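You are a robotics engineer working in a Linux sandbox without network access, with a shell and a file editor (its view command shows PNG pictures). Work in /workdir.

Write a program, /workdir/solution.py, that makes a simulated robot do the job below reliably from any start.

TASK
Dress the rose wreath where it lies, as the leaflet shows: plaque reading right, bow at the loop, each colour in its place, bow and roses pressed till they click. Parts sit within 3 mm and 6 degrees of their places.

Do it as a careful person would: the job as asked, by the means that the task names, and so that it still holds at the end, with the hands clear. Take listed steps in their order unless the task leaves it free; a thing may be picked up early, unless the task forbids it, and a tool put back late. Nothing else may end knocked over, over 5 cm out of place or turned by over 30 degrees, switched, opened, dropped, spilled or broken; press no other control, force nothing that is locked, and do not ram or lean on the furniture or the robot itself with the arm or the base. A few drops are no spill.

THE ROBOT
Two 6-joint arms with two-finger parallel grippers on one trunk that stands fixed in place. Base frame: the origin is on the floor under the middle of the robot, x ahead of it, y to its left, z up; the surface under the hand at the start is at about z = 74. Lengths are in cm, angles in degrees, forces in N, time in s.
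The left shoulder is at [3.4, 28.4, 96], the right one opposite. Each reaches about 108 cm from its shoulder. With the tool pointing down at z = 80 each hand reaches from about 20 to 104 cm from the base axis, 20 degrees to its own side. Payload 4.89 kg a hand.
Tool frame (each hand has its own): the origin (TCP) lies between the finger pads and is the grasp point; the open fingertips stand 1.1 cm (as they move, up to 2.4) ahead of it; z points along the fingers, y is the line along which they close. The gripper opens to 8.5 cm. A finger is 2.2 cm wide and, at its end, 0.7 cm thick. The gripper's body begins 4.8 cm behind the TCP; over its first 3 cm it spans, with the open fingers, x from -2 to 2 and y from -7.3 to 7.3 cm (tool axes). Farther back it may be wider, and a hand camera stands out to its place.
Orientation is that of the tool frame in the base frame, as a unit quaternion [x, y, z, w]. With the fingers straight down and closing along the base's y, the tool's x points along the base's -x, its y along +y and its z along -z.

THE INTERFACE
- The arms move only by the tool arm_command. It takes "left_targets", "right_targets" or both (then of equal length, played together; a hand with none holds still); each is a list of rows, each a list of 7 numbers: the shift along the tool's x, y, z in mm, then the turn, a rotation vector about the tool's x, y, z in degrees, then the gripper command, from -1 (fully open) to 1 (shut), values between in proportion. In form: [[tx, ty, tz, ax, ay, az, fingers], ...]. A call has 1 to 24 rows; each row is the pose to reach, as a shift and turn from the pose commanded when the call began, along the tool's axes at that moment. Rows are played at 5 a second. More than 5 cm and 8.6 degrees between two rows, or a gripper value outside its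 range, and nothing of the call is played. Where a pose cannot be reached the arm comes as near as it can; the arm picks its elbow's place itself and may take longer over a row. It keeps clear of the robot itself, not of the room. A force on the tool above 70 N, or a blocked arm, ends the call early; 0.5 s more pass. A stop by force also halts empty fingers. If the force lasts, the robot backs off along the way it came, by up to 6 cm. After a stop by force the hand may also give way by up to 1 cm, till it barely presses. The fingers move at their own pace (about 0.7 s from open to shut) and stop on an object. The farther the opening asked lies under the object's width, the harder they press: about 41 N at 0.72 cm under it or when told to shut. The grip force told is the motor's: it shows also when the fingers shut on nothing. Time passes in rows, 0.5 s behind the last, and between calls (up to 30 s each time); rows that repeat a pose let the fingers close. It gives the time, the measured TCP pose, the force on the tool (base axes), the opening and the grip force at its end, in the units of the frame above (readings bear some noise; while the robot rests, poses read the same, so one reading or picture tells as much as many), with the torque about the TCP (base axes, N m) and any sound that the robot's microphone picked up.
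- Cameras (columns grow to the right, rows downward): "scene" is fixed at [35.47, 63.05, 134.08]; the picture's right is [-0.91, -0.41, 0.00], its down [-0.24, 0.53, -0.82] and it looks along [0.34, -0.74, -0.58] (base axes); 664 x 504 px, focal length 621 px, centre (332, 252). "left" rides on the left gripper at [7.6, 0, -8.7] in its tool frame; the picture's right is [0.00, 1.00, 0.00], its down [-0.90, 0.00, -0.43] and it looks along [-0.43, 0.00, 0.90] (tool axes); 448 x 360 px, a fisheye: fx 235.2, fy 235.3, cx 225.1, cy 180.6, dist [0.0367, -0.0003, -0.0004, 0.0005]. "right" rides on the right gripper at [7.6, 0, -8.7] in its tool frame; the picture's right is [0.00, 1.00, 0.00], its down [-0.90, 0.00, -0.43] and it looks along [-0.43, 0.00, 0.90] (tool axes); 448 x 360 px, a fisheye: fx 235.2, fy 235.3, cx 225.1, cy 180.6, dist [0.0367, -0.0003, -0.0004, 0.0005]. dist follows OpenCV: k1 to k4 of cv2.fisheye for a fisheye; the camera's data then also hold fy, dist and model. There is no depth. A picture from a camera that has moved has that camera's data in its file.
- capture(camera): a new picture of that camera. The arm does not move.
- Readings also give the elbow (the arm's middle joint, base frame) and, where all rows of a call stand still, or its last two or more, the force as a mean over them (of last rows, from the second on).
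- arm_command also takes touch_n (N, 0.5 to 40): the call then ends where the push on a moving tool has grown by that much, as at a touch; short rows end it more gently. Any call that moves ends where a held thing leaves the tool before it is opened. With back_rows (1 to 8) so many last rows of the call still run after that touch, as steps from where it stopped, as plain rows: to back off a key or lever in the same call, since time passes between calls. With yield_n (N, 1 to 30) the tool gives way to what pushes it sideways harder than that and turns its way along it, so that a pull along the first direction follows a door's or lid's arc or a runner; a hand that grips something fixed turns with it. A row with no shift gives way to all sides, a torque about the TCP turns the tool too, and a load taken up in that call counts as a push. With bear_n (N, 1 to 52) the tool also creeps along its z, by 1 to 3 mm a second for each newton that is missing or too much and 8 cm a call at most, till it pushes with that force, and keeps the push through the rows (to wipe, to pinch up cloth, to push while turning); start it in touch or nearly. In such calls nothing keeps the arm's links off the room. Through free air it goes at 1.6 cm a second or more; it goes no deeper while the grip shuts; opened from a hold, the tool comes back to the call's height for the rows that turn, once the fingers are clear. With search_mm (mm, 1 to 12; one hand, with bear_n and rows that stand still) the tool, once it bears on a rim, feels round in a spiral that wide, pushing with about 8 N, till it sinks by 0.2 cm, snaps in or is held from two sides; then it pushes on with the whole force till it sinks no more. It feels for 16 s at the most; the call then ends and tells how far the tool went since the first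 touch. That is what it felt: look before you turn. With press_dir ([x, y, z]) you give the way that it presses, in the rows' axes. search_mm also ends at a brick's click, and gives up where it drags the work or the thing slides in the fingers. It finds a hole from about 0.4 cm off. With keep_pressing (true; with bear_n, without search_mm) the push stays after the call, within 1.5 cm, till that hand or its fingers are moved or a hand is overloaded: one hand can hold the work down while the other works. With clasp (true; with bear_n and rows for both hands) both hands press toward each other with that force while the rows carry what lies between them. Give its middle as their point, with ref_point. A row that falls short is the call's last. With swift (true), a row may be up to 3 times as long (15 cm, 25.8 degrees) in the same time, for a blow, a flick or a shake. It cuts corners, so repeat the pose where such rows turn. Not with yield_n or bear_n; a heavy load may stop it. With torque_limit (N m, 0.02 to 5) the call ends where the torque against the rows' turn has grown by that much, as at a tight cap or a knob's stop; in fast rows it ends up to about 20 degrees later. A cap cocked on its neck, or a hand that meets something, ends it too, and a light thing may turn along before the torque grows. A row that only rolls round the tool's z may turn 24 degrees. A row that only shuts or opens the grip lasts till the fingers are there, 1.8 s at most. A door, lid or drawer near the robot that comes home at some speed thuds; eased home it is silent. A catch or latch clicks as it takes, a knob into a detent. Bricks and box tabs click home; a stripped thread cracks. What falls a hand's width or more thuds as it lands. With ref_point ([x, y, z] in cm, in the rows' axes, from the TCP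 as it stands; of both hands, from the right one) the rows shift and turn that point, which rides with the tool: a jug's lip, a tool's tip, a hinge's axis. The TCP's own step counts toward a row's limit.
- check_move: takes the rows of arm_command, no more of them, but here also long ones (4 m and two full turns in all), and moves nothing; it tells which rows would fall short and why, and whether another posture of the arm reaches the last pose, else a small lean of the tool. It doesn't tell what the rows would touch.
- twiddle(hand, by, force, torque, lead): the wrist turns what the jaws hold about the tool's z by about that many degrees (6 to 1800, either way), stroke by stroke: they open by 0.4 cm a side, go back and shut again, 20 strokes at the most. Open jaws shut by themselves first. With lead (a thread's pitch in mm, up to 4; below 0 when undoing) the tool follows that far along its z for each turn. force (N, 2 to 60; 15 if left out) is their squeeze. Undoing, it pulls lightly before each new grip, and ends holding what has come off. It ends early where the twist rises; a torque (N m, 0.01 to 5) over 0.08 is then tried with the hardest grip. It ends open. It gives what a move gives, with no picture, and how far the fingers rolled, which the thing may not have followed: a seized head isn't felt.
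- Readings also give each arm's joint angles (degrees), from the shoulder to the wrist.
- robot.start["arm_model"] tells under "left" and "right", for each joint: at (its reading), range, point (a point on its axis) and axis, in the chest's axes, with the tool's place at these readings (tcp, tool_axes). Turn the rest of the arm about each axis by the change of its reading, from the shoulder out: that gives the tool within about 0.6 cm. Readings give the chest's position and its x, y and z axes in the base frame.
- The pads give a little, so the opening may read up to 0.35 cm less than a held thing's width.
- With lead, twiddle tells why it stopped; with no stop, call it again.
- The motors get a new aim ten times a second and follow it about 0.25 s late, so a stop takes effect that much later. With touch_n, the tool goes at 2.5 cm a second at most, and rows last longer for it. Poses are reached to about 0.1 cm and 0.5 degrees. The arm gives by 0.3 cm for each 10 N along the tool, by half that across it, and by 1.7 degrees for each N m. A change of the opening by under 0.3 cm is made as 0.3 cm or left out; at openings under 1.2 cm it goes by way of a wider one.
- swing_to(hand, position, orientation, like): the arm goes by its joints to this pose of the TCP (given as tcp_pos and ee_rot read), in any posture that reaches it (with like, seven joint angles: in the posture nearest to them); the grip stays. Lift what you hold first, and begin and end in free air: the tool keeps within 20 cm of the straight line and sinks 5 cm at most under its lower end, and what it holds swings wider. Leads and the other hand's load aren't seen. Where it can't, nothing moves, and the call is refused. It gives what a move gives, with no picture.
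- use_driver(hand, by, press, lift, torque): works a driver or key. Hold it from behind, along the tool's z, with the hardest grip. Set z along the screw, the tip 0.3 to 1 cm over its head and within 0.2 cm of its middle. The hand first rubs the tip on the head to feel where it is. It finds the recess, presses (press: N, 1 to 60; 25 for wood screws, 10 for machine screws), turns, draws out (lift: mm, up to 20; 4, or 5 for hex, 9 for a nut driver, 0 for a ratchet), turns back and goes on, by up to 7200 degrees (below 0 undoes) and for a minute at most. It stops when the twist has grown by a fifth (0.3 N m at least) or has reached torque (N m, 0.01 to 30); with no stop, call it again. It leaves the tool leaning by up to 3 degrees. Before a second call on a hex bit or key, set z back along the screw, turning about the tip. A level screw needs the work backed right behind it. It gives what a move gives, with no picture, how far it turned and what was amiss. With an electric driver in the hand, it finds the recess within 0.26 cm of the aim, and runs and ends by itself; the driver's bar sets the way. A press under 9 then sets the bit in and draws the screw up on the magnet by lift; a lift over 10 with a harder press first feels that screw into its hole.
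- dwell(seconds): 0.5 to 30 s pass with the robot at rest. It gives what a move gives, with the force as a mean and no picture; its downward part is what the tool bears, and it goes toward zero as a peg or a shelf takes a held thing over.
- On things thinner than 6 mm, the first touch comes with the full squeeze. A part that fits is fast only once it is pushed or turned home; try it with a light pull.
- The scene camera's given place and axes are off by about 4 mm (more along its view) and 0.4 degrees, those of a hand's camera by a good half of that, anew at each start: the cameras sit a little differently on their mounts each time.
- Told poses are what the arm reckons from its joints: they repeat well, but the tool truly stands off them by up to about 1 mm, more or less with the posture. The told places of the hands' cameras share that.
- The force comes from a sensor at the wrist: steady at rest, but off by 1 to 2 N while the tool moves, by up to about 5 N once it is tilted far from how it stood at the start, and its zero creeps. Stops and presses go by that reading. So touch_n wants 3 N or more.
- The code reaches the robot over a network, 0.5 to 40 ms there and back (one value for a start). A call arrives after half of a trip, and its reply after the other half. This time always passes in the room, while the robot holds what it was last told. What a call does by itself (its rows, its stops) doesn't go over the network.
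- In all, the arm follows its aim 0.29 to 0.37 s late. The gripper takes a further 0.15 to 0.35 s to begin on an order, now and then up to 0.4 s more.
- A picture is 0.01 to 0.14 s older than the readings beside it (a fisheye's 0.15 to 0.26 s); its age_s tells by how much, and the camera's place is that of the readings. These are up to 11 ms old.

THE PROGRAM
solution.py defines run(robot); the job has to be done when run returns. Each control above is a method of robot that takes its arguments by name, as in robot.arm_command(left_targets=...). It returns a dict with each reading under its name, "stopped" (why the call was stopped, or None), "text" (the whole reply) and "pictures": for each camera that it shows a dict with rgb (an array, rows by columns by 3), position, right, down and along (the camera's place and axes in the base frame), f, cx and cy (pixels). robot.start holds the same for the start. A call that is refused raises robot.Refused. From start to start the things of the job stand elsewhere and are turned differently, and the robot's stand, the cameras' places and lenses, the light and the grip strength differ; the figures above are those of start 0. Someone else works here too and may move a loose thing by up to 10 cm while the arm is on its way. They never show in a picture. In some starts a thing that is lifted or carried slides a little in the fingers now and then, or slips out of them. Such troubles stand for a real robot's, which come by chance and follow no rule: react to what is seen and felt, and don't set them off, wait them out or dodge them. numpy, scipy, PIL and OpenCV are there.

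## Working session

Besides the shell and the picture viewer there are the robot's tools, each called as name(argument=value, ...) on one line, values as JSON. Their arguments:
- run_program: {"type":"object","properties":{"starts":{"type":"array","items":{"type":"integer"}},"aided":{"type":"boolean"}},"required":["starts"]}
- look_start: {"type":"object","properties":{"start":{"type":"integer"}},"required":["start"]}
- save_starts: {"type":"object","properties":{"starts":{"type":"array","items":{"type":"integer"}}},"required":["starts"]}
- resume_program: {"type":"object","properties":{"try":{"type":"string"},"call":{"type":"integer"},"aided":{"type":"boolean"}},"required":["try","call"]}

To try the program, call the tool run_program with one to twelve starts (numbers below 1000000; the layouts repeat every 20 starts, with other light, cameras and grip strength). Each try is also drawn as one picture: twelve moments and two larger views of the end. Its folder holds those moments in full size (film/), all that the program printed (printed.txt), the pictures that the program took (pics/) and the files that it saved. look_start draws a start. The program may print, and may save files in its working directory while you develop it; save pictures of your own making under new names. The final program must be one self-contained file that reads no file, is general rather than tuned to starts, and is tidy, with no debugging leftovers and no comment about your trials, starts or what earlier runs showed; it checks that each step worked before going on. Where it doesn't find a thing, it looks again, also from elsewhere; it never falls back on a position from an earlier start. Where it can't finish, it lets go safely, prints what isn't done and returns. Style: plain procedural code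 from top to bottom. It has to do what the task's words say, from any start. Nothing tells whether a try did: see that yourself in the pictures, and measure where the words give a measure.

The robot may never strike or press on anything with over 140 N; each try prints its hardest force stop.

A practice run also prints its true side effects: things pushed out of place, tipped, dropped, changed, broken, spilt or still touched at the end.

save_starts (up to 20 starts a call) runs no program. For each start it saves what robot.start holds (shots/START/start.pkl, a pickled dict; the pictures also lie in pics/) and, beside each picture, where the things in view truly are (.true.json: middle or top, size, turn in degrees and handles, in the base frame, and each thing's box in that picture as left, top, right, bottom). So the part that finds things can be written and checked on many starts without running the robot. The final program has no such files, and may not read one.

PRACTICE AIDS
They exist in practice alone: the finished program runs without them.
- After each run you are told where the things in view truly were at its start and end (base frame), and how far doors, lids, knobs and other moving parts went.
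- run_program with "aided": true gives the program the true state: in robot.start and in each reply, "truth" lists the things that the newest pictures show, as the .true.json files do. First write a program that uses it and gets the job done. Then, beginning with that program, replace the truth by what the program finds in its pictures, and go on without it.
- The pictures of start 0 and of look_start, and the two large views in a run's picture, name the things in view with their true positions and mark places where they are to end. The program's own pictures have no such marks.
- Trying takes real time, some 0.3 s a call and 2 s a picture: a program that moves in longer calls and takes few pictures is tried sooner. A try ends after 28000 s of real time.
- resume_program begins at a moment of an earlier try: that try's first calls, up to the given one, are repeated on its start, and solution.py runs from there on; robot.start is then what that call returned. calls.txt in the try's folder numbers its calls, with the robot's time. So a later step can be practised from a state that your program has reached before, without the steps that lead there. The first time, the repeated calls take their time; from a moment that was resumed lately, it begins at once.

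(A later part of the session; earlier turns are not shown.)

```bash
cd /workdir/dev; cat motion.py vision.py
```

```text
import itertools

import numpy as np
import cv2
from scipy.optimize import least_squares
from scipy.spatial.transform import Rotation as Rot

HANDS = ("left", "right")
SIDE = {"left": 1.0, "right": -1.0}
OTHER = {"left": "right", "right": "left"}
UP = np.array([0.0, 0.0, 1.0])
DOWN = np.diag([-1.0, 1.0, -1.0])
CAMERA_AT = np.array([7.6, 0.0, -8.7])
JOINTS = [0, 1, 3, 4, 5, 6]
MAX_CALLS = 1500

state = {}


class Trouble(Exception):
    """A step did not work out; the caller may try again."""


class GiveUp(Exception):
    """The job cannot be carried on."""


def unit(v):
    v = np.asarray(v, float)
    return v / max(np.linalg.norm(v), 1e-9)


def turn(axis, degrees):
    return cv2.Rodrigues(unit(axis) * np.radians(degrees))[0]


def rotvec(R):
    return Rot.from_matrix(R).as_rotvec(degrees=True)


def angle(a, b):
    return np.degrees(np.arccos(np.clip(unit(a) @ unit(b), -1, 1)))


def swing(a, b):
    """The smallest rotation that takes direction a to direction b."""
    axis = np.cross(unit(a), unit(b))
    return turn(axis, angle(a, b)) if np.linalg.norm(axis) > 1e-7 else np.eye(3)


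def tip_ahead(opening):
    """How far the fingertips stand ahead of the TCP at this opening."""
    return 2.4 - 5.715 + np.sqrt(5.715 ** 2 - (opening / 2 - 0.6) ** 2)


def pose(hand):
    now = state["now"]
    return np.array(now[hand + "_tcp_pos"]), Rot.from_quat(now[hand + "_ee_rot"]).as_matrix()


def joints(hand):
    return np.array(state["now"][hand + "_joint angles"])[JOINTS]


def forward(hand, q):
    """Tool place and axes, joint axes and joint points for these joint angles."""
    model = state["arms"][hand]
    R, t, axes, points = state["chest_axes"], state["chest"], [], []
    for j, a in zip(JOINTS, q):
        axis, point = np.array(model["axis"][j]), np.array(model["point"][j])
        axes.append(R @ axis)
        points.append(R @ point + t)
        step = turn(axis, a - model["at"][j])
        R, t = R @ step, t + R @ (point - step @ point)
    return R @ model["tcp"] + t, R @ np.array(model["tool_axes"]).T, np.array(axes), np.array(points)


def inverse(hand, p, R, q=None):
    """Joint angles for a pose, in the arm's usual posture; None where there are none."""
    q = np.array(state["rest"][hand] if q is None else q, float)
    for _ in range(40):
        p0, R0, axes, points = forward(hand, q)
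        error = np.r_[(p - p0) / 20, cv2.Rodrigues(R @ R0.T)[0].ravel()]
        if np.abs(error).max() < 2e-3:
            q[5] = (q[5] + 180) % 360 - 180
            return q
        J = np.vstack([np.cross(axes, p0 - points).T / 20, axes.T])
        step = np.linalg.solve(J.T @ J + 1e-3 * np.eye(6), J.T @ error)
        q += np.degrees(step * min(1.0, 0.5 / np.abs(step).max()))
    return None


def call(control, **arguments):
    state["calls"] += 1
    if state["calls"] > MAX_CALLS:
        raise GiveUp("too many attempts")
    reply = getattr(state["robot"], control)(**arguments)
    state["heard"] += str(reply.get("heard", ""))
    if "left_tcp_pos" in reply:
        state["now"] = reply
    return reply


def row(hand, shift=(0, 0, 0), spin=(0, 0, 0)):
    fingers = np.clip(1 - state["opening"][hand] / 4.25, -1, 1)
    return [float(v) for v in (*(10 * np.asarray(shift, float)), *spin, fingers)]


def route(hand, goal):
    """A function of 0..1 that gives the poses on the way to a goal, and its length and turn.
    The wrist rolls the way that keeps it within its range."""
    (p0, R0), (p1, R1) = pose(hand), goal
    lean = rotvec(swing(R0[:, 2], R1[:, 2]))
    leaned = Rot.from_rotvec(lean, degrees=True).as_matrix() @ R0
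    roll = rotvec(leaned.T @ R1)[2]
    q = inverse(hand, p1, R1, joints(hand)) if abs(roll) > 15 else None
    if q is not None:
        _, R, axes, _ = forward(hand, q)
        needed = (q[5] - joints(hand)[5]) * np.sign(axes[5] @ R[:, 2])
        roll += 360 * np.round((needed - roll) / 360)

    def at(s):
        return p0 + s * (p1 - p0), Rot.from_rotvec(s * lean, degrees=True).as_matrix() @ R0 @ turn(UP, s * roll)
    return at, np.linalg.norm(p1 - p0), np.hypot(np.linalg.norm(lean), roll)


def move(goals, opening=None, step=4.5, settle=1, **options):
    """Moves one or both hands along straight lines to their goals (place, axes)."""
    state["opening"].update(opening or {})
    routes = {hand: route(hand, goal) for hand, goal in goals.items()}
    count = max(int(np.ceil(max(length / step, spin / 7.8, 1))) for _, length, spin in routes.values())
    for first in range(0, count, 20):
        last = min(count, first + 20)
        rows = {}
        for hand, (at, _, _) in routes.items():
            p0, R0 = at(first / count)
            stops = [at(i / count) for i in range(first + 1, last + 1)] + [at(1.0)] * (settle if last == count else 0)
            rows[hand + "_targets"] = [row(hand, R0.T @ (p - p0), rotvec(R0.T @ R)) for p, R in stops]
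        reply = call("arm_command", **rows, **options)
        if reply["stopped"]:
            return reply
    return reply


def miss(goals):
    """How far the hands are from their goals, in cm; ten degrees count as one."""
    return max(max(np.linalg.norm(p - pose(hand)[0]), np.linalg.norm(rotvec(pose(hand)[1].T @ R)) / 10)
               for hand, (p, R) in goals.items())


def go(goals, opening=None, step=4.5, settle=1, within=0.6):
    """A move through free air, corrected once if need be, and checked for having arrived."""
    reply = move(goals, opening, step, settle)
    if not reply["stopped"] and within < miss(goals) < 2.5:
        reply = move(goals, None, step, settle)
    if reply["stopped"] or miss(goals) > max(within, 1.0):
        raise Trouble(f"a hand did not get to its goal ({reply['stopped'] or 'out of reach'})")


def set_opening(hand, opening):
    state["opening"][hand] = opening
    return call("arm_command", **{hand + "_targets": [row(hand)]})


def begin(robot):
    start = robot.start
    state.update(robot=robot, now=start, calls=0, heard="", arms=start["arm_model"],
                 chest=np.array(start["chest position"]), chest_axes=np.array(start["chest axes"]).T,
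                 opening={hand: min(8.5, start[hand + "_opening"]) for hand in HANDS})
    state.update(ring={}, done=[], loose=[], load={hand: None for hand in HANDS},
                 fix={hand: np.zeros(6) for hand in HANDS}, cast={hand: np.zeros(2) for hand in HANDS})
    state["rest"] = {hand: joints(hand) for hand in HANDS}


# ---------------------------------------------------------------- cameras

def corrected(raw, fix):
    """A picture with its camera's place and axes, put right by the mount's error (shift, turn)."""
    axes = np.array([raw["right"], raw["down"], raw["along"]]).T
    return dict(raw, raw=raw, at=raw["position"] + axes @ fix[:3],
                axes=axes @ Rot.from_rotvec(fix[3:], degrees=True).as_matrix())


def project(pic, points):
    d = (np.asarray(points) - pic["at"]) @ pic["axes"]
    side = np.hypot(d[..., 0], d[..., 1]) + 1e-9
    off = np.arctan2(side, d[..., 2])
    if "dist" in pic:
        scale = off * np.polyval([*pic["dist"][::-1], 1.0], off * off) / side
    else:
        scale = np.tan(np.minimum(off, 1.5)) / side
    return d[..., :2] * scale[..., None] * [pic["f"], pic.get("fy", pic["f"])] + [pic["cx"], pic["cy"]]


def sample(image, uv):
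    uv = uv.astype(np.float32)
    return cv2.remap(image, uv[..., 0], uv[..., 1], cv2.INTER_LINEAR)


def level_grid(middle, half, cell):
    """Points of a level square round the middle; rows run along x, columns along y."""
    steps = np.arange(-round(half / cell), round(half / cell) + 1) * cell
    x, y = np.meshgrid(steps, steps, indexing="ij")
    return np.asarray(middle) + np.stack([x, y, 0 * x], -1)


def blur(image, sigma):
    return cv2.GaussianBlur(image.astype(np.float32), (0, 0), sigma)


def log_grey(pic):
    return np.log(pic["rgb"].astype(np.float32).mean(2) + 12)


# ---------------------------------------------------------------- the ring

HOLES = np.array([[7.5 * np.cos(a), -7.5 * np.sin(a), 0] for a in np.radians(40 * np.arange(9))]
                 + [[0, 2.4, 0], [0, -2.4, 0]])


def on_ring(ring, points):
    """Base-frame places of points given in the ring's frame: x to the loop, z = 0 on its top."""
    return np.asarray(points, float) @ turn(UP, ring[3]).T + ring[:3]


def rough_ring(pics, top):
    """The ring's middle: a light band with green leaves round a dark inside. None if it isn't seen."""
    grid = level_grid([65, 0, top], 50, 0.4)
    r = np.linalg.norm(level_grid([0, 0, 0], 12, 0.4), axis=-1)
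    band, inside, outside = [(m / m.sum()).astype(np.float32) for m in
                             ((r > 5.8) & (r < 9), r < 4.6, (r > 10.2) & (r < 11.5))]
    total = 0
    for pic in pics:
        uv = project(pic, grid)
        rgb = np.log(sample(pic["rgb"], uv).astype(np.float32) + 12)
        green = np.minimum(rgb[..., 1] - rgb[..., 0], rgb[..., 1] - rgb[..., 2])
        grey = np.maximum(rgb.mean(2), np.log(50))
        light = np.minimum(cv2.filter2D(grey, -1, band - inside), cv2.filter2D(grey, -1, band - outside))
        leaves = cv2.filter2D(np.clip(green - blur(green, 8), 0, 0.2), -1, band)
        total = total + np.maximum(light, 0) * leaves
    best = np.unravel_index(np.argmax(total), total.shape)
    return grid[best] if total[best] > 0.003 else None


def darkness(pic, grid):
    """How much each grid point looks like a small dark hole with light wood all round it."""
    grey = sample(log_grey(pic), project(pic, grid))
    soft = blur(grey, 1.0)
    around = [np.roll(soft, (round(5.5 * np.cos(a)), round(5.5 * np.sin(a))), (0, 1)) for a in np.arange(12) * np.pi / 6]
    return np.clip(np.min(around, 0) - soft, 0, 0.8)


def match_ring(pics, middle):
    """The ring's place and turn, from the pattern of its holes."""
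    grid = level_grid(middle, 12, 0.1)
    dark = blur(sum(cv2.dilate(darkness(pic, grid), np.ones((5, 5), np.uint8)) for pic in pics), 1.5) / len(pics)
    best = (-1, None)
    for yaw in np.arange(-180, 180, 1.0):
        cells = np.round(HOLES @ turn(UP, yaw).T * 10).astype(int) + 120
        score = sum(dark[i - 30:i + 31, j - 30:j + 31] for i, j, _ in cells) / len(HOLES)
        i, j = np.unravel_index(np.argmax(score), score.shape)
        if score[i, j] > best[0]:
            best = (score[i, j], np.r_[grid[i + 90, j + 90], yaw])
    return best[1] if best[0] > 0.15 else None


def hole_pixel(pic, place, reach):
    """Where the hole near this place lies in the picture; None if it isn't plainly seen."""
    grid = level_grid(place, 1.6, 0.1)
    dark = darkness(pic, grid) * (np.linalg.norm(grid - place, axis=-1) <= reach)
    if dark.max() < 0.3:
        return None
    spot = grid[np.unravel_index(np.argmax(blur(dark, 1.0)), dark.shape)]
    for _ in range(2):
        grid = level_grid(spot, 0.6, 0.04)
        grey = sample(pic["rgb"].astype(np.float32).mean(2), project(pic, grid))
        r = np.linalg.norm(grid - spot, axis=-1)
        light = np.median(grey[(r > 0.45) & (r < 0.6)])
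        weight = np.clip((light - grey) / (light - grey[r < 0.3].min() + 1e-6), 0.25, 0.6) - 0.25
        weight *= r < 0.45
        spot = np.tensordot(weight, grid, 2) / max(weight.sum(), 1e-9)
    return project(pic, spot) if 0.12 < np.count_nonzero(weight) * 0.04 ** 2 < 0.5 else None


def fit_ring(pics, ring, fixes, free):
    """Fits the ring, and the mounts of the cameras named in free, to the holes seen in the pictures."""
    for reach in (0.9, 0.4):
        sights = []
        for pic in pics:
            pic = corrected(pic["raw"], fixes[pic["hand"]])
            found = [(k, hole_pixel(pic, place, reach)) for k, place in enumerate(on_ring(ring, HOLES))]
            found = [(k, uv) for k, uv in found if uv is not None]
            if len(found) >= 3:
                sights.append((pic, [k for k, _ in found], np.array([uv for _, uv in found])))
        if len(sights) < len(pics) - len(free):
            raise Trouble("the ring's holes are not seen")

        def misfit(x):
            mounts = dict(fixes, **{hand: x[4 + 6 * i:10 + 6 * i] for i, hand in enumerate(free)})
            errors = [project(corrected(pic["raw"], mounts[pic["hand"]]), on_ring(x[:4], HOLES[ks])) - uv
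                      for pic, ks, uv in sights]
            return np.r_[np.concatenate(errors).ravel(), x[4:]]
        fit = least_squares(misfit, np.concatenate([ring] + [fixes[hand] for hand in free]), loss="soft_l1", f_scale=0.7)
        ring, fixes = fit.x[:4], dict(fixes, **{hand: fit.x[4 + 6 * i:10 + 6 * i] for i, hand in enumerate(free)})
    return ring, fixes, np.sqrt(np.mean(fit.fun ** 2))
```

```bash
cd /workdir/dev; cat parts.py seek.py
```

```text
# ---------------------------------------------------------------- colours

# Each material's range of log(R/G), log(B/G), with grey half way between the ring's white and the board's blue.
TINTS = {"board": [(-0.15, 0.11), (-0.02, 0.02)], "white": [(0.02, -0.01), (0.10, -0.12)],
         "wood": [(0.17, -0.23), (0.50, -0.85)], "leaf": [(-0.02, -0.22), (-0.09, -0.85)],
         "yellow": [(0.11, -0.29), (0.35, -1.20)], "pink": [(0.25, 0.08), (1.10, 0.35)],
         "purple": [(0.15, 0.22), (0.55, 0.85)], "plaque": [(0.06, 0.05), (0.08, 0.17)],
         "bow": [(-0.38, 0.00), (-1.30, -0.03)]}


def tint(rgb):
    light = np.log(rgb.astype(np.float32) + 6)
    return light[..., ::2] - light[..., 1:2]


def colour_cast(pics, ring):
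    """The tint that a camera gives to grey, taken from the ring's face and the board round it."""
    white = np.concatenate([HOLES[:9] * f for f in (0.8, 0.88, 1.12, 1.2)])
    board = np.concatenate([HOLES[1:9] * f - 1.4 * UP for f in (1.45, 1.5, 1.55)])
    middles = []
    for points in (white, board):
        rgb = np.concatenate([sample(blur(pic["rgb"], 1), project(pic, on_ring(ring, points))[None])[0] for pic in pics])
        middles.append(np.median(tint(rgb[rgb.mean(1) > 45]), 0))
    return np.mean(middles, 0)


def materials(rgb, cast):
    """For each material, how likely each pixel is to show it."""
    rgb = blur(rgb, 0.7)
    seen = tint(rgb) - cast
    noise = 0.022 + 1.5 / (rgb.mean(2) + 6)
    odds = {}
    for name, (a, b) in TINTS.items():
        line = np.subtract(b, a)
        along = np.clip((seen - a) @ line / (line @ line), 0, 1)
        odds[name] = (1 + (((seen - a - along[..., None] * line) ** 2).sum(2) / noise ** 2) / 6) ** -4
    total = sum(odds.values())
    lit = np.clip((rgb.max(2) - 22) / 14, 0, 1)
    return {name: (lit * v / total).astype(np.float32) for name, v in odds.items()} | {"lit": lit}


# ---------------------------------------------------------------- the parts
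# A part's frame: the origin in the middle of its underside, z up, x towards the loop once it is in place.

def circle(radius, z, count=12, y=0.0):
    a = np.arange(count) * 2 * np.pi / count
    return np.c_[radius * np.cos(a), radius * np.sin(a) + y, np.full(count, z)]


def box(xs, ys, zs):
    return np.array([(x, y, z) for x in xs for y in ys for z in zs], float)


def peg(length, y=0.0):
    return np.concatenate([circle(0.25, 0, 8, y), circle(0.25, 0.1 - length, 8, y), circle(0.17, -length, 8, y)])


def rose_shape():
    head = [circle(r, z) for r, z in ((0.7, 0.05), (1.3, 0.4), (1.72, 0.95), (1.45, 1.4), (0.7, 1.72))]
    return [np.concatenate(head)]


def bow_shape():
    band = [(0.4, 0.62), (1.7, 0.22), (2.35, 0.2), (2.6, 0.68), (2.35, 1.16), (1.7, 1.14), (0.4, 0.72)]
    edges = [box(np.array([-1, 1]) * (0.22 + 0.3 * y), [y], [z]) for y, z in band]
    half = [np.concatenate(pair) for pair in zip(edges, edges[1:])]
    half += [np.array([(-0.3, 0.0, 0), (-0.1, 0.45, 0), (-2.5, 1.35, 0), tip]) for tip in ((-2.7, 2.15, 0), (-3.2, 0.95, 0))]
    return half + [piece * [1, -1, 1] for piece in half] + [box((-0.5, 0.5), (-0.42, 0.42), (0.1, 1.15))]


def plaque_outline(z):
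    corner = circle(1.15, z, 16)
    return np.concatenate([corner + shift for shift in box((-0.65, 0.65), (-2.8, 2.8), [0])])


ROSE = dict(body=rose_shape(), pegs=[0.0], peg_length=1.0, middle=0.9, top=1.8, lies_at=51, radius=1.75, blob=0.9, round=True)
PARTS = {"pink": ROSE, "yellow": ROSE, "purple": ROSE,
         "bow": dict(body=bow_shape(), pegs=[0.0], peg_length=1.0, middle=0.6, top=1.2, lies_at=58, radius=3.2, blob=1.0, round=False),
         "plaque": dict(body=[plaque_outline(0.6)], pegs=[2.4, -2.4], peg_length=0.8, middle=0.6, top=0.6, lies_at=27, radius=4.1, blob=1.5, round=False)}


for shape in PARTS.values():
    shape["outward"] = [np.array([unit(v) for v in piece - piece.mean(0)]) for piece in shape["body"]]

PALM = ((-2.0, 2.0), (-7.4, 7.4), (-9.0, -4.8))


def finger_boxes(opening):
    """The fingers as boxes in the tool's frame: tip, pad with its back, and knuckle."""
    w, tip = opening / 2, tip_ahead(opening)
    half = [((-1.1, 1.1), (w, w + 0.7), (tip - 0.7, tip)), ((-1.1, 1.1), (w, w + 1.45), (tip - 4.2, tip - 0.7)),
            ((-2.0, 2.0), (w, w + 3.4), (tip - 6.5, tip - 4.2))]
    return half + [(xs, (-ys[0], -ys[1]), zs) for xs, ys, zs in half]


def part_points(kind, place):
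    """The corners of a part's body and pegs."""
    part = PARTS[kind]
    return place[0] + np.concatenate(part["body"] + [peg(part["peg_length"], y) for y in part["pegs"]]) @ place[1].T


def unhidden(pic, hand_pose, opening, load=None):
    """The pixels of a hand's picture that its own gripper and its load leave free."""
    p, R = hand_pose
    mask = np.ones(pic["rgb"].shape[:2], np.uint8)
    pieces = [box(*[np.linspace(*ends, 4) for ends in sides]) for sides in finger_boxes(opening) + [PALM]]
    for piece in pieces + ([part_points(*load)] if load else []):
        cv2.fillConvexPoly(mask, cv2.convexHull(np.round(project(pic, p + piece @ R.T)).astype(np.int32)), 0)
    return mask.astype(np.float32)


def window(pic, middle, half, cell):
    """A cut-out round a place as a pinhole camera would see it, with what each pixel is made of."""
    reach = np.linalg.norm(middle - pic["at"])
    axes = swing(pic["axes"][:, 2], middle - pic["at"]) @ pic["axes"]
    flat = level_grid([0, 0, reach], half, cell).transpose(1, 0, 2)
    uv = project(pic, pic["at"] + flat @ axes.T)
    rgb = sample(pic["rgb"], uv)
    lens = np.array([[reach / cell, 0, len(flat) // 2], [0, reach / cell, len(flat) // 2], [0, 0, 1]]) @ axes.T
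    view = dict(rgb=rgb, lens=lens, at=pic["at"], **materials(rgb, pic["cast"]))
    view["free"] = view["lit"] * sample(pic["free"], uv)
    return view


def pixels(view, points):
    h = (points - view["at"]) @ view["lens"].T
    return h[:, :2] / h[:, 2:]


def silhouette(view, pieces):
    """The pixels that convex pieces cover in a cut-out."""
    mask = np.zeros(view["rgb"].shape[:2], np.uint8)
    if pieces:
        corners = np.round(16 * pixels(view, np.concatenate(pieces))).astype(np.int32)
        first = 0
        for piece in pieces:
            cv2.fillConvexPoly(mask, cv2.convexHull(corners[first:first + len(piece)]), 1, cv2.LINE_8, 4)
            first += len(piece)
    return mask


def climb(score, start, spread, rounds, crowd=20):
    """Seeks the highest score near a start by a shrinking random search."""
    random = np.random.default_rng(0)
    middle, spread = np.array(start, float), np.array(spread, float)
    best = (score(middle), middle)
    for _ in range(rounds):
        tries = middle + spread * random.standard_normal((crowd, len(middle)))
        scores = np.array([score(x) for x in tries])
        good = tries[np.argsort(-scores)[:crowd // 4]]
        spread = 0.6 * spread + 0.4 * np.sqrt(((good - middle) ** 2).mean(0))
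        middle = good.mean(0)
        best = max(best, (scores.max(), good[0]), (score(middle), middle), key=lambda pair: pair[0])
    return best


def nudged(kind, place, x):
    """A part's place shifted by x[:3] and turned about its middle by x[3:6] degrees."""
    p, R = place
    middle = PARTS[kind]["middle"]
    R1 = R @ cv2.Rodrigues(np.radians(x[3:6]))[0]
    return p + x[:3] + middle * (R[:, 2] - R1[:, 2]), R1


def prepare(views, kind):
    """Adds to each cut-out what its pixels say for and against the part's body and its pegs."""
    for view in views:
        body = view[kind]
        if kind == "plaque":
            body = cv2.morphologyEx(body, cv2.MORPH_CLOSE, cv2.getStructuringElement(cv2.MORPH_ELLIPSE, (9, 9)))
        view["for body"] = view["free"] * (2 * body - 1)
        view["for peg"] = view["free"] * (2 * np.minimum(1, view["wood"] + view["yellow"] + view["leaf"]) - 1)


def agreement(views, kind, place, peg_weight=0.0, swell=0.0):
    """How well the part at this place explains the cut-outs, in pixels. Swell allows for blurred colours."""
    (p, R), part = place, PARTS[kind]
    body = [p + (piece + swell * outward) @ R.T for piece, outward in zip(part["body"], part["outward"])]
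    pegs = [p + peg(part["peg_length"], y) @ R.T for y in part["pegs"]] if peg_weight else []
    total = 0.0
    for view in views:
        mask = silhouette(view, body)
        total += view["for body"][mask > 0].sum()
        if pegs:
            total += peg_weight * view["for peg"][silhouette(view, pegs) > mask].sum()
    return total


def likeness(view, kind, place):
    """The share of the part's visible outline that has the part's colour, and the share that is visible."""
    p, R = place
    mask = silhouette(view, [p + piece @ R.T for piece in PARTS[kind]["body"]]) > 0
    seen = view["free"][mask].sum()
    return 0.5 + 0.5 * view["for body"][mask].sum() / max(seen, 1), seen / max(mask.sum(), 1)


def blob_middle(pics, kind, guess):
    """The place where the lines of sight to the part's colour meet."""
    radius = PARTS[kind]["radius"]
    for _ in range(3):
        A, b = 0.02 * np.eye(3), 0.02 * guess
        for pic in pics:
            view = window(pic, guess, radius + 1.5, 0.12)
            weight = cv2.erode(view[kind] * view["free"], np.ones((2, 2), np.uint8))
            rows, columns = np.indices(weight.shape)
            weight = weight * (np.hypot(rows - len(rows) // 2, columns - len(rows) // 2) < (radius + 1.2) / 0.12)
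            if weight.sum() > 25:
                ray = unit(np.linalg.solve(view["lens"], [(weight * columns).sum(), (weight * rows).sum(), weight.sum()]))
                across = np.eye(3) - np.outer(ray, ray)
                A, b = A + across, b + across @ pic["at"]
        guess = np.linalg.solve(A, b)
    return guess


def attitudes(kind):
    """A spread of ways in which the part may lie."""
    count = 80 if PARTS[kind]["round"] else 60
    z = 1 - (np.arange(count) + 0.5) * 2 / count
    ups = np.c_[np.sqrt(1 - z * z) * np.cos(2.4 * np.arange(count)), np.sqrt(1 - z * z) * np.sin(2.4 * np.arange(count)), z]
    yaws = [0] if PARTS[kind]["round"] else np.arange(0, 180 if kind == "plaque" else 360, 20)
    return [swing(UP, up) @ turn(UP, yaw) for up in ups if kind != "plaque" or up[2] > 0.5 for yaw in yaws]


def fit_part(pics, kind, guess):
    """The part's place and axes from pictures taken from several sides, and how well they fit (0 to 1)."""
    part = PARTS[kind]
    middle = blob_middle(pics, kind, guess)
    views = [window(pic, middle, part["radius"] + 1.3, 0.06) for pic in pics]
    prepare(views, kind)
    heart = np.array([-0.65 if kind == "bow" else 0, 0, part["middle"]])
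    places = [(middle - R @ heart, R) for R in attitudes(kind)]
    places.sort(key=lambda place: -agreement(views, kind, place))
    peg_weight = 0.0 if kind == "plaque" else 1.0
    spin = 0 if part["round"] else 1
    results = []
    for place in places:
        if len(results) < 5 and all(unlike(kind, place[1], R) > 35 for _, _, R in results):
            score, x = climb(lambda x: agreement(views, kind, nudged(kind, place, x), peg_weight), np.zeros(6),
                             [0.2, 0.2, 0.2, 9, 9, 9 * spin], 9, 16)
            results.append((score * (1 + 0.04 * place[1][2, 2]), nudged(kind, place, x), place[1]))
    place = max(results, key=lambda result: result[0])[1]
    _, x = climb(lambda x: agreement(views, kind, nudged(kind, place, x), peg_weight, x[6]), np.zeros(7),
                 [0.1, 0.1, 0.15, 4, 4, 3 * spin, 0.06], 25, 24)
    state["swell"] = x[6]
    place = nudged(kind, place, x)
    if kind == "plaque" and not reads_right(pics, place):
        place = place[0], place[1] @ turn(UP, 180)
    return place, np.median([likeness(view, kind, place)[0] for view in views]), views


def unlike(kind, A, B):
    return angle(A[:, 2], B[:, 2]) if PARTS[kind]["round"] else np.linalg.norm(rotvec(A.T @ B))


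def reads_right(pics, place):
    """Whether the text's top is towards the place's x: the tall letters W and l stand in the word's left half."""
    p, R = place
    tall = box(np.arange(0.55, 1.0, 0.05), np.arange(0.0, 2.8, 0.05), [0.6])
    votes = 0.0
    for pic in pics:
        upright, inverted = [sample(log_grey(pic), project(pic, p + (tall * [s, s, 1]) @ R.T)[None]) for s in (1, -1)]
        votes += np.clip(upright.mean() - np.percentile(upright, 10) - inverted.mean() + np.percentile(inverted, 10), -0.15, 0.15)
    return votes > 0


def spot_parts(pics, middle, half):
    """The parts that the pictures show round a place, as (kind, place, strength), the plainest first."""
    cell, layers = 0.2, []
    maps = [materials(pic["rgb"], pic["cast"]) for pic in pics]
    for height in (-1.0, -0.3, 0.4):
        grid = level_grid(middle + height * UP, half, cell)
        shown, seen = {kind: 0 for kind in PARTS}, 0
        for pic, colours in zip(pics, maps):
            uv, rays = project(pic, grid), grid - pic["at"]
            weight = sample(pic["free"], uv) * np.clip(-rays[..., 2] / np.linalg.norm(rays, axis=-1) - 0.5, 0, 0.2) * 5
            seen = seen + weight * sample(colours["lit"], uv)
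            shown = {kind: shown[kind] + weight * sample(colours[kind], uv) for kind in PARTS}
        layers.append((grid, {kind: blur(shown[kind], PARTS[kind]["blob"] / cell)
                              / np.maximum(blur(seen, PARTS[kind]["blob"] / cell), 0.5) for kind in PARTS}))
    found = []
    for kind in PARTS:
        strength = np.array([shares[kind] for _, shares in layers])
        places = np.array([grid for grid, _ in layers])
        for _ in range(12):
            best = np.unravel_index(np.argmax(strength), strength.shape)
            if strength[best] < 0.3:
                break
            found.append((kind, places[best], float(strength[best])))
            strength[np.linalg.norm(places[..., :2] - places[best][:2], axis=-1) < 1.75 * PARTS[kind]["radius"]] = 0
    return sorted(found, key=lambda part: -part[2])


def sight_peg(pic, tip, up):
    """Finds a peg, warmer in colour than the table behind it, near where it is thought to be.
    Gives two points on its line: its tip and one further up. None if there is no peg."""
    ray = unit(tip - pic["at"])
    across = unit(np.cross(up, ray))
    plane = np.array([np.cross(ray, across), across, ray])
    cell = 0.03
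    flat = level_grid([0, 0, 0], 2.4, cell)
    rgb = sample(blur(pic["rgb"], 0.5), project(pic, tip + flat @ plane))
    warm = tint(rgb) @ np.float32([1, -1])
    warm = np.clip(warm - np.median(warm[:40]), -0.05, 0.45)
    best = (0.12, None)
    for slant in range(-40, 41, 10):
        s, t, _ = np.moveaxis(level_grid([0, 0, 0], 0.9, cell) @ turn(UP, slant), -1, 0)
        zones = [(s > 0) & (s < 0.68) & (abs(t - middle) < half) for middle, half in ((0, 0.25), (0.4, 0.15), (-0.4, 0.15))]
        zones.append((s < 0) & (s > -0.25) & (abs(t) < 0.22))
        inside, *outside = [cv2.filter2D(warm, -1, (zone / zone.sum()).astype(np.float32)) for zone in zones]
        contrast = (inside - 0.75 * np.mean(outside, 0) - 0.25 * np.max(outside, 0)) * (np.linalg.norm(flat, axis=-1) < 1.3)
        if contrast.max() > best[0]:
            best = (contrast.max(), np.r_[flat[np.unravel_index(np.argmax(contrast), contrast.shape)][:2], slant])
    state["contrast"] = best[0]
    if best[1] is None:
        return None
    shades = blur(np.dstack([np.sqrt(rgb.mean(2)) / 8, warm]), 1.0)
    rim = np.concatenate([box(np.arange(0.15, 0.75, 0.04), (-0.25, 0.25), [0]), box([0], np.arange(-0.12, 0.13, 0.03), [0])])
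    outward = 0.04 * np.where(rim[:, :1] > 0, rim * [0, 4, 0], [-1, 0, 0])

    def sharpness(x):
        places = (np.array([rim + outward, rim - outward]) @ turn(UP, x[2]).T)[..., :2] + x[:2]
        outer, inner = sample(shades, places[..., ::-1] / cell + len(flat) // 2)
        return np.tanh(np.linalg.norm(outer - inner, axis=-1) / 0.35).sum()
    _, x = climb(sharpness, best[1], [0.04, 0.04, 5], 25)
    return tip + (np.r_[x[:2], 0] + np.outer([0, 1], turn(UP, x[2])[:, 0])) @ plane


def fit_held(kind, held, shots):
    """Where the part sits in the tool's frame, from the pegs as the other hand saw them.
    Each shot is a picture and the holder's pose. What stays put while the holder rolls is the arms' own error."""
    part = PARTS[kind]
    tips = np.array([(0, y, -part["peg_length"]) for y in part["pegs"]])
    sights = []
    for pic, (p, R) in shots:
        for tip in tips:
            line = sight_peg(pic, p + R @ (held[0] + held[1] @ tip), R @ held[1][:, 2])
            if line is None:
                raise Trouble("the held part's peg is not seen")
            sights.append((pic["at"], p, R, tip, line))

    def misfit(x):
        origin, axes = nudged(kind, held, x)
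        errors = []
        for eye, p, R, tip, line in sights:
            ray, up = unit(line[0] - eye), R @ axes[:, 2]
            across = unit(np.cross(line[1] - line[0], ray))
            along = np.cross(ray, across)
            off = p + R @ (origin + axes @ tip) + x[6:] - line[0]
            errors += [off @ across / 0.025, (off @ along - 0.17 * abs(up @ ray)) / 0.05, up @ across / 0.045]
        return np.r_[errors, x / [0.4, 0.4, 0.4, 12, 12, 3, 0.15, 0.15, 0.15]]
    fit = least_squares(misfit, np.zeros(9), loss="soft_l1", f_scale=2.0)
    state["fit"] = fit
    if np.abs(fit.fun[:-9]).max() > 5:
        raise Trouble("the views of the held part disagree")
    return nudged(kind, held, fit.x)
```

```bash
cd /workdir/dev; cat plan.py dbg.py build.sh
```

```text
# ---------------------------------------------------------------- planning
# A solid is (x, y, half length, half width, rounding, top), in the ring's frame.

FIXTURE = [(0, 0, 500, 500, 0, -2.2),                                   # table
           (3, 0, 15, 35, 0, -1.4),                                     # board
           (-3, 18, 5, 4.5, 0, -0.1), (-3, -18, 5, 4.5, 0, -0.1),       # rose holders
           (10, 18, 1.4, 1.4, 0, -0.1), (10, -18, 1.0, 1.6, 0, -0.3),   # rests of bow and plaque
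           (0, 0, 0, 0, 9.5, 0), (10.7, 0, 0, 0, 1.7, 0)]               # ring and loop
LEAFLET_FOOT = 19.5
# The leaflet's steps in their order: each part and its place on the ring.
SLOTS = [("plaque", np.zeros(3)), ("bow", HOLES[0])] + [
    (colour, HOLES[k]) for colour, ks in (("pink", (1, 4, 7)), ("yellow", (2, 5, 8)), ("purple", (3, 6))) for k in ks]
# Ways to grip: the sides from which the fingers close (0 is along the part's y), the width and height of what they
# close on, how wide they open, how much they squeeze, how far their tips should pass that height, how far they
# may be shifted off the middle, and how far the part may hang askew between them.
ROSE_GRIPS = [dict(sides=range(0, 360, 15), width=3.4, height=0.95, gape=4.9, squeeze=0.35, bite=0.6, shift=0, skew=0, cost=0)]
GRIPS = {"pink": ROSE_GRIPS, "yellow": ROSE_GRIPS, "purple": ROSE_GRIPS,
         "bow": [dict(sides=(0, 180), width=5.2, height=0.68, gape=6.6, squeeze=0.3, bite=0.45, shift=0.6, skew=0, cost=0),
                 dict(sides=(90, 270), width=1.3, height=0.62, gape=3.0, squeeze=0.45, bite=0.45, shift=0, skew=0, cost=0.2,
                      over_tails=True)],
         "plaque": [dict(sides=(90, 270), width=3.55, height=0.3, gape=5.0, squeeze=0.4, bite=0.3, shift=2.2, skew=25, cost=0),
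                    dict(sides=(0, 180), width=7.85, height=0.3, gape=8.5, squeeze=0.4, bite=0.3, shift=0.6, skew=0, cost=0.6)]}
HAND_BOXES = [PALM, ((-4, 4), (-4, 4), (-25, -9)), ((6.3, 9.8), (-1.4, 1.4), (-12, -8)), ((-6, -3), (-1.5, 1.5), (-12.5, -8))]


def hand_points(*openings):
    """Points all over the gripper, in the tool's frame."""
    def fill(sides, spacing):
        return box(*[np.linspace(a, b, int(abs(b - a) / spacing) + 2) for a, b in sides])
    return np.concatenate([fill(sides, 2.5) for sides in HAND_BOXES]
                          + [fill(sides, 0.75 if i % 3 < 2 else 2) for w in openings for i, sides in enumerate(finger_boxes(w))])


def solids(hand):
    """The fixture, the parts that are in place and those that lie about."""
    ring, found = state["ring"][hand], list(FIXTURE)
    for slot in state["done"]:
        kind, (x, y, _) = SLOTS[slot]
        found += {"plaque": [(x, y, 0.65, 2.8, 1.15, 0.6)],
                  "bow": [(x, y, 0.95, 2.6, 0, 1.2), (x - 1.7, y, 1.5, 2.15, 0, 0.05)]}.get(kind, [(x, y, 0, 0, 1.8, 1.8)])
    for kind, p in state["loose"]:
        x, y, _ = (p - ring[:3]) @ turn(UP, ring[3])
        found.append((x, y, 0, 0, PARTS[kind]["radius"], 1.9))
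    return np.array(found)


def room(hand, points, around, above=0.15):
    """The least sideways gap between the points and all that they are not above."""
    ring = state["ring"][hand]
    points = (points - ring[:3]) @ turn(UP, ring[3])
    leaflet = np.min(LEAFLET_FOOT + 0.5 * (points[:, 2] + 2.2) - points[:, 0]) - 0.5
    points = points[points[:, 2] < around[:, 5].max() + above]
    outside = np.abs(points[:, None, :2] - around[:, :2]) - around[:, 2:4]
    gaps = np.linalg.norm(np.maximum(outside, 0), axis=-1) + np.minimum(outside.max(-1), 0) - around[:, 4]
    return gaps[points[:, 2:] < around[:, 5] + above].min(initial=leaflet)


def strain(hand, p, R):
    """What a pose costs the arm: nothing in the middle of its range, infinity beyond it."""
    q = inverse(hand, p, R)
    limits = np.array(state["arms"][hand]["range"])[JOINTS]
    if q is None or q[2] < 14 or (q < limits[:, 0] + 6).any() or (q > limits[:, 1] - 6).any():
        return np.inf
    return max(0, 32 - q[2]) / 30 + 0.3 * (q[5] / 180) ** 2


def tool_pose(place, held):
    """The tool's pose that puts a held part at this place."""
    R = place[1] @ held[1].T
    return place[0] - R @ held[0], R


def plan_seat(hand, slot, held, grip):
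    """The best pose of the tool with the held part in its slot, as (cost, pose)."""
    kind, hole = SLOTS[slot]
    ring, around = state["ring"][hand], solids(hand)
    points = hand_points(grip["width"], min(8.5, grip["width"] + 1))
    best = (np.inf, None)
    for yaw in range(0, 360, 15) if PARTS[kind]["round"] else [0]:
        p, R = tool_pose((on_ring(ring, hole), turn(UP, ring[3] + yaw)), held)
        world = p + points @ R.T
        short = max(0, ring[2] + 0.25 - world[:, 2].min())
        gap = room(hand, world + short * UP, around)
        cost = 2 * max(0, 0.9 - gap)
        if gap > 0.1 and cost < best[0]:
            best = min(best, (cost + strain(hand, p, R), (p, R)), key=lambda option: option[0])
    return best


def grasps(hand, kind, place, direct):
    """Ways to take the part where it lies, the cheapest first: (cost, grip, pose, the part in the tool's frame).
    Direct ones hold it so that it can go straight into its slot."""
    around, options = solids(hand), []
    for grip in GRIPS[kind]:
        points = hand_points(grip["width"], grip["gape"])
        tilts = range(-40, 41, 5) if direct else range(-180, 180, 10)
        skews = {0} if direct else {0, grip["skew"], -grip["skew"]}
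        for side, tilt, skew in itertools.product(grip["sides"], tilts, skews):
            axes = turn(UP, side) @ turn([0, 1, 0], tilt) @ DOWN @ turn([1, 0, 0], skew)
            lean = angle(place[1] @ axes[:, 2], -UP)
            if lean > 45:
                continue
            for bite, shift in itertools.product((0.6, 0.45, 0.3, 0.15), set(grip["shift"] * np.linspace(-1, 1, 5))):
                tip = grip["height"] * UP + axes @ [shift, 0, bite + abs(skew) / 45]
                lowest = tip[2] - 1.1 * abs(axes[2, 0])
                if bite > grip["bite"] or (direct and lowest < -0.15) or ("over_tails" in grip and (lowest < 0.1 or abs(tilt) > 45)):
                    continue
                held = axes.T @ (tip_ahead(grip["width"]) * axes[:, 2] - tip), axes.T
                p, R = tool_pose(place, held)
                gap = room(hand, p + points @ R.T, around)
                if gap > 0.1:
                    cost = (grip["cost"] + (lean / 35) ** 2 + direct * (tilt / 32) ** 2 + abs(skew) / 40 + 2 * max(0, 0.7 - gap)
                            + 2 * (1 - bite / grip["bite"]) ** 2 + 0.3 * (shift / max(grip["shift"], 0.1)) ** 2)
                    options.append((cost, grip, (p, R), held))
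    return sorted(options, key=lambda option: option[0])


def plan_grasp(hand, slot, place, direct):
    """The best grasp within the arm's reach, as (cost, (grip, pose, held))."""
    best = (np.inf, None)
    for cost, grip, goal, held in grasps(hand, SLOTS[slot][0], place, direct)[:40]:
        if cost < best[0] - 0.05:
            cost += strain(hand, *goal)
        if cost < best[0] - 0.05:
            cost += plan_seat(hand, slot, held, grip)[0] if direct else 0
            best = min(best, (cost, (grip, goal, held)), key=lambda option: option[0])
    return best


def assign(slots):
    """Pairs open slots with loose parts of their kind so that the arms have to stretch least.
    Gives the pair to begin with, as (slot, the part's index in the list of loose ones, hands in order of merit)."""
    def stretch(hand, slot, i):
        places = (on_ring(state["ring"][hand], SLOTS[slot][1]), state["loose"][i][1])
        return sum((np.linalg.norm(p[:2] - [3.4, 40 * SIDE[hand]]) / 80) ** 6 for p in places)
    parts = [i for i, (kind, _) in enumerate(state["loose"]) if kind == SLOTS[slots[0]][0]][:len(slots)]
    pairs = min((list(zip(order, parts)) for order in itertools.permutations(slots)),
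                key=lambda pairs: sum(min(stretch(hand, *pair) for hand in HANDS) for pair in pairs))
    slot, i = min(pairs, key=lambda pair: np.linalg.norm(state["loose"][pair[1]][1] - state["ring"]["left"][:3]))
    return slot, i, sorted(HANDS, key=lambda hand: stretch(hand, slot, i))


import time, pickle, sys
np.set_printoptions(precision=2, suppress=True, linewidth=200)
T0 = time.time(); LIMIT = 2400
LOG = open('log.txt', 'w', buffering=1)
def log(*a): print(f"{time.time()-T0:.0f}s/{state['now']['clock']:.0f}/#{state['calls']}", *a, file=LOG)
def truth(kind, p):
    T = [t for t in state.get('truth') or [] if kind in t['name']]
    return min(T, key=lambda t: np.linalg.norm(np.array(t['centre']) - p)) if T else None
def centre(kind, place): return place[0] + place[1] @ {'bow': [-1.1, 0, .12], 'plaque': [0, 0, -.1]}.get(kind, [0, 0, .4])
def versus(kind, place):
    c = centre(kind, place); t = truth(kind, c); R = place[1]
    yaw = '' if PARTS[kind]['round'] else f" yaw {np.degrees(np.arctan2(-R[1,1],-R[0,1])):.0f}/{t and t['yaw']}"
    return f"{c} err {c-t['centre'] if t else ''} tilt {angle(R[:,2],UP):.0f}/{t and t['tilt']}{yaw}"
def wrap(name, after):
    f = globals()[name]
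    def g(*a, **k):
        try: r = f(*a, **k)
        except Trouble as e:
            log(name, 'TROUBLE', e); raise
        after(r, *a, **k); return r
    globals()[name] = g
_call = call
def call(control, **a):
    if time.time() - T0 > LIMIT: raise SystemExit('watchdog')
    r = _call(control, **a)
    if r.get('truth'): state['truth'] = r['truth']
    for k in r:
        if 'out of reach' in k: log('!!', k[:5], r[k])
    if r.get('heard'): log('heard', r['heard'])
    if r.get('stopped') and 'as was asked' not in r['stopped']: log('STOPPED', r['stopped'][:150])
    return r
def dump(name, obj): pickle.dump(obj, open(f"{state['calls']:04d}_{name}.pkl", 'wb'))
def slim(pics): return [{k: v for k, v in p.items() if k != 'raw'} | {'free': p['free'].astype(np.uint8)} for p in pics]
wrap('find_ring', lambda r, p: log('ring', state['ring'], state['fix']))
wrap('find_parts', lambda r, k: log('parts', [(k[:2], (p - state['ring']['left'][:3])[:2].round().astype(int).tolist()) for k, p in state['loose']]))
wrap('fit_part', lambda r, pics, kind, g: (log('fit', kind, pics[0]['hand'], versus(kind, r[0]), 'q %.2f' % r[1]), dump('part', dict(pics=slim(pics), kind=kind, guess=g, place=r[0], truth=truth(kind, g)))))
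def _pg(r, hand, slot, place, direct):
    if r[1]:
        grip, (p, R), held = r[1]; gc = held[0] + held[1] @ (grip['height'] * UP)
        log('plan', slot, 'direct' if direct else 'RELAY', f"c{r[0]:.1f} w{grip['width']} lean {angle(R[:,2],-UP):.0f}+{angle(held[1][:,2],-UP):.0f} bite {tip_ahead(grip['width'])-gc[2]:.2f} shift {gc[0]:.1f}")
    else: log('plan', slot, direct, 'NONE')
wrap('plan_grasp', _pg)
wrap('take', lambda r, h, *a: log('took', state['now'][h + '_opening'], state['now'][h + '_grip_force'], 'cmd', round(state['opening'][h], 2)))
_fh = fit_held
def fit_held(kind, held, shots):
    dump('held', dict(kind=kind, held=held, shots=[(slim([p])[0], q) for p, q in shots]))
    return _fh(kind, held, shots)
def _held(r, kind, held, shots):
    p, R = shots[-1][1]
    log('held', state['fit'].x, 'res %.1f' % np.abs(state['fit'].fun[:-9]).max(), versus(kind, (p + R @ r[0], R @ r[1])))
wrap('fit_held', _held)
wrap('ring_now', lambda r, h, s: log('ring_now', r - state['ring'][h]))
def _fd(r, h, g, step):
    if r > .15 or step < .2: log('feel %.2f' % r, (pose(h)[0] - g[0])[:2])
wrap('feel_down', _fd)
wrap('press', lambda r, h, f: log('pressed', f, 'z %.2f' % pose(h)[0][2], state['now'][h + '_opening'], state['now'][h + '_grip_force']))
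wrap('insert', lambda r, *a: None)
wrap('press_home', lambda r, *a: log('pressed home'))
wrap('lay_down', lambda r, *a: log('laid down'))
wrap('dress', lambda r, *a: log('== done', state['done']))
#!/bin/bash
cd /workdir/dev
cat motion.py vision.py parts.py seek.py plan.py job.py > ../solution.py
[ "$1" = dbg ] && cat dbg.py >> ../solution.py
python3 -m py_compile ../solution.py && wc -l ../solution.py
```

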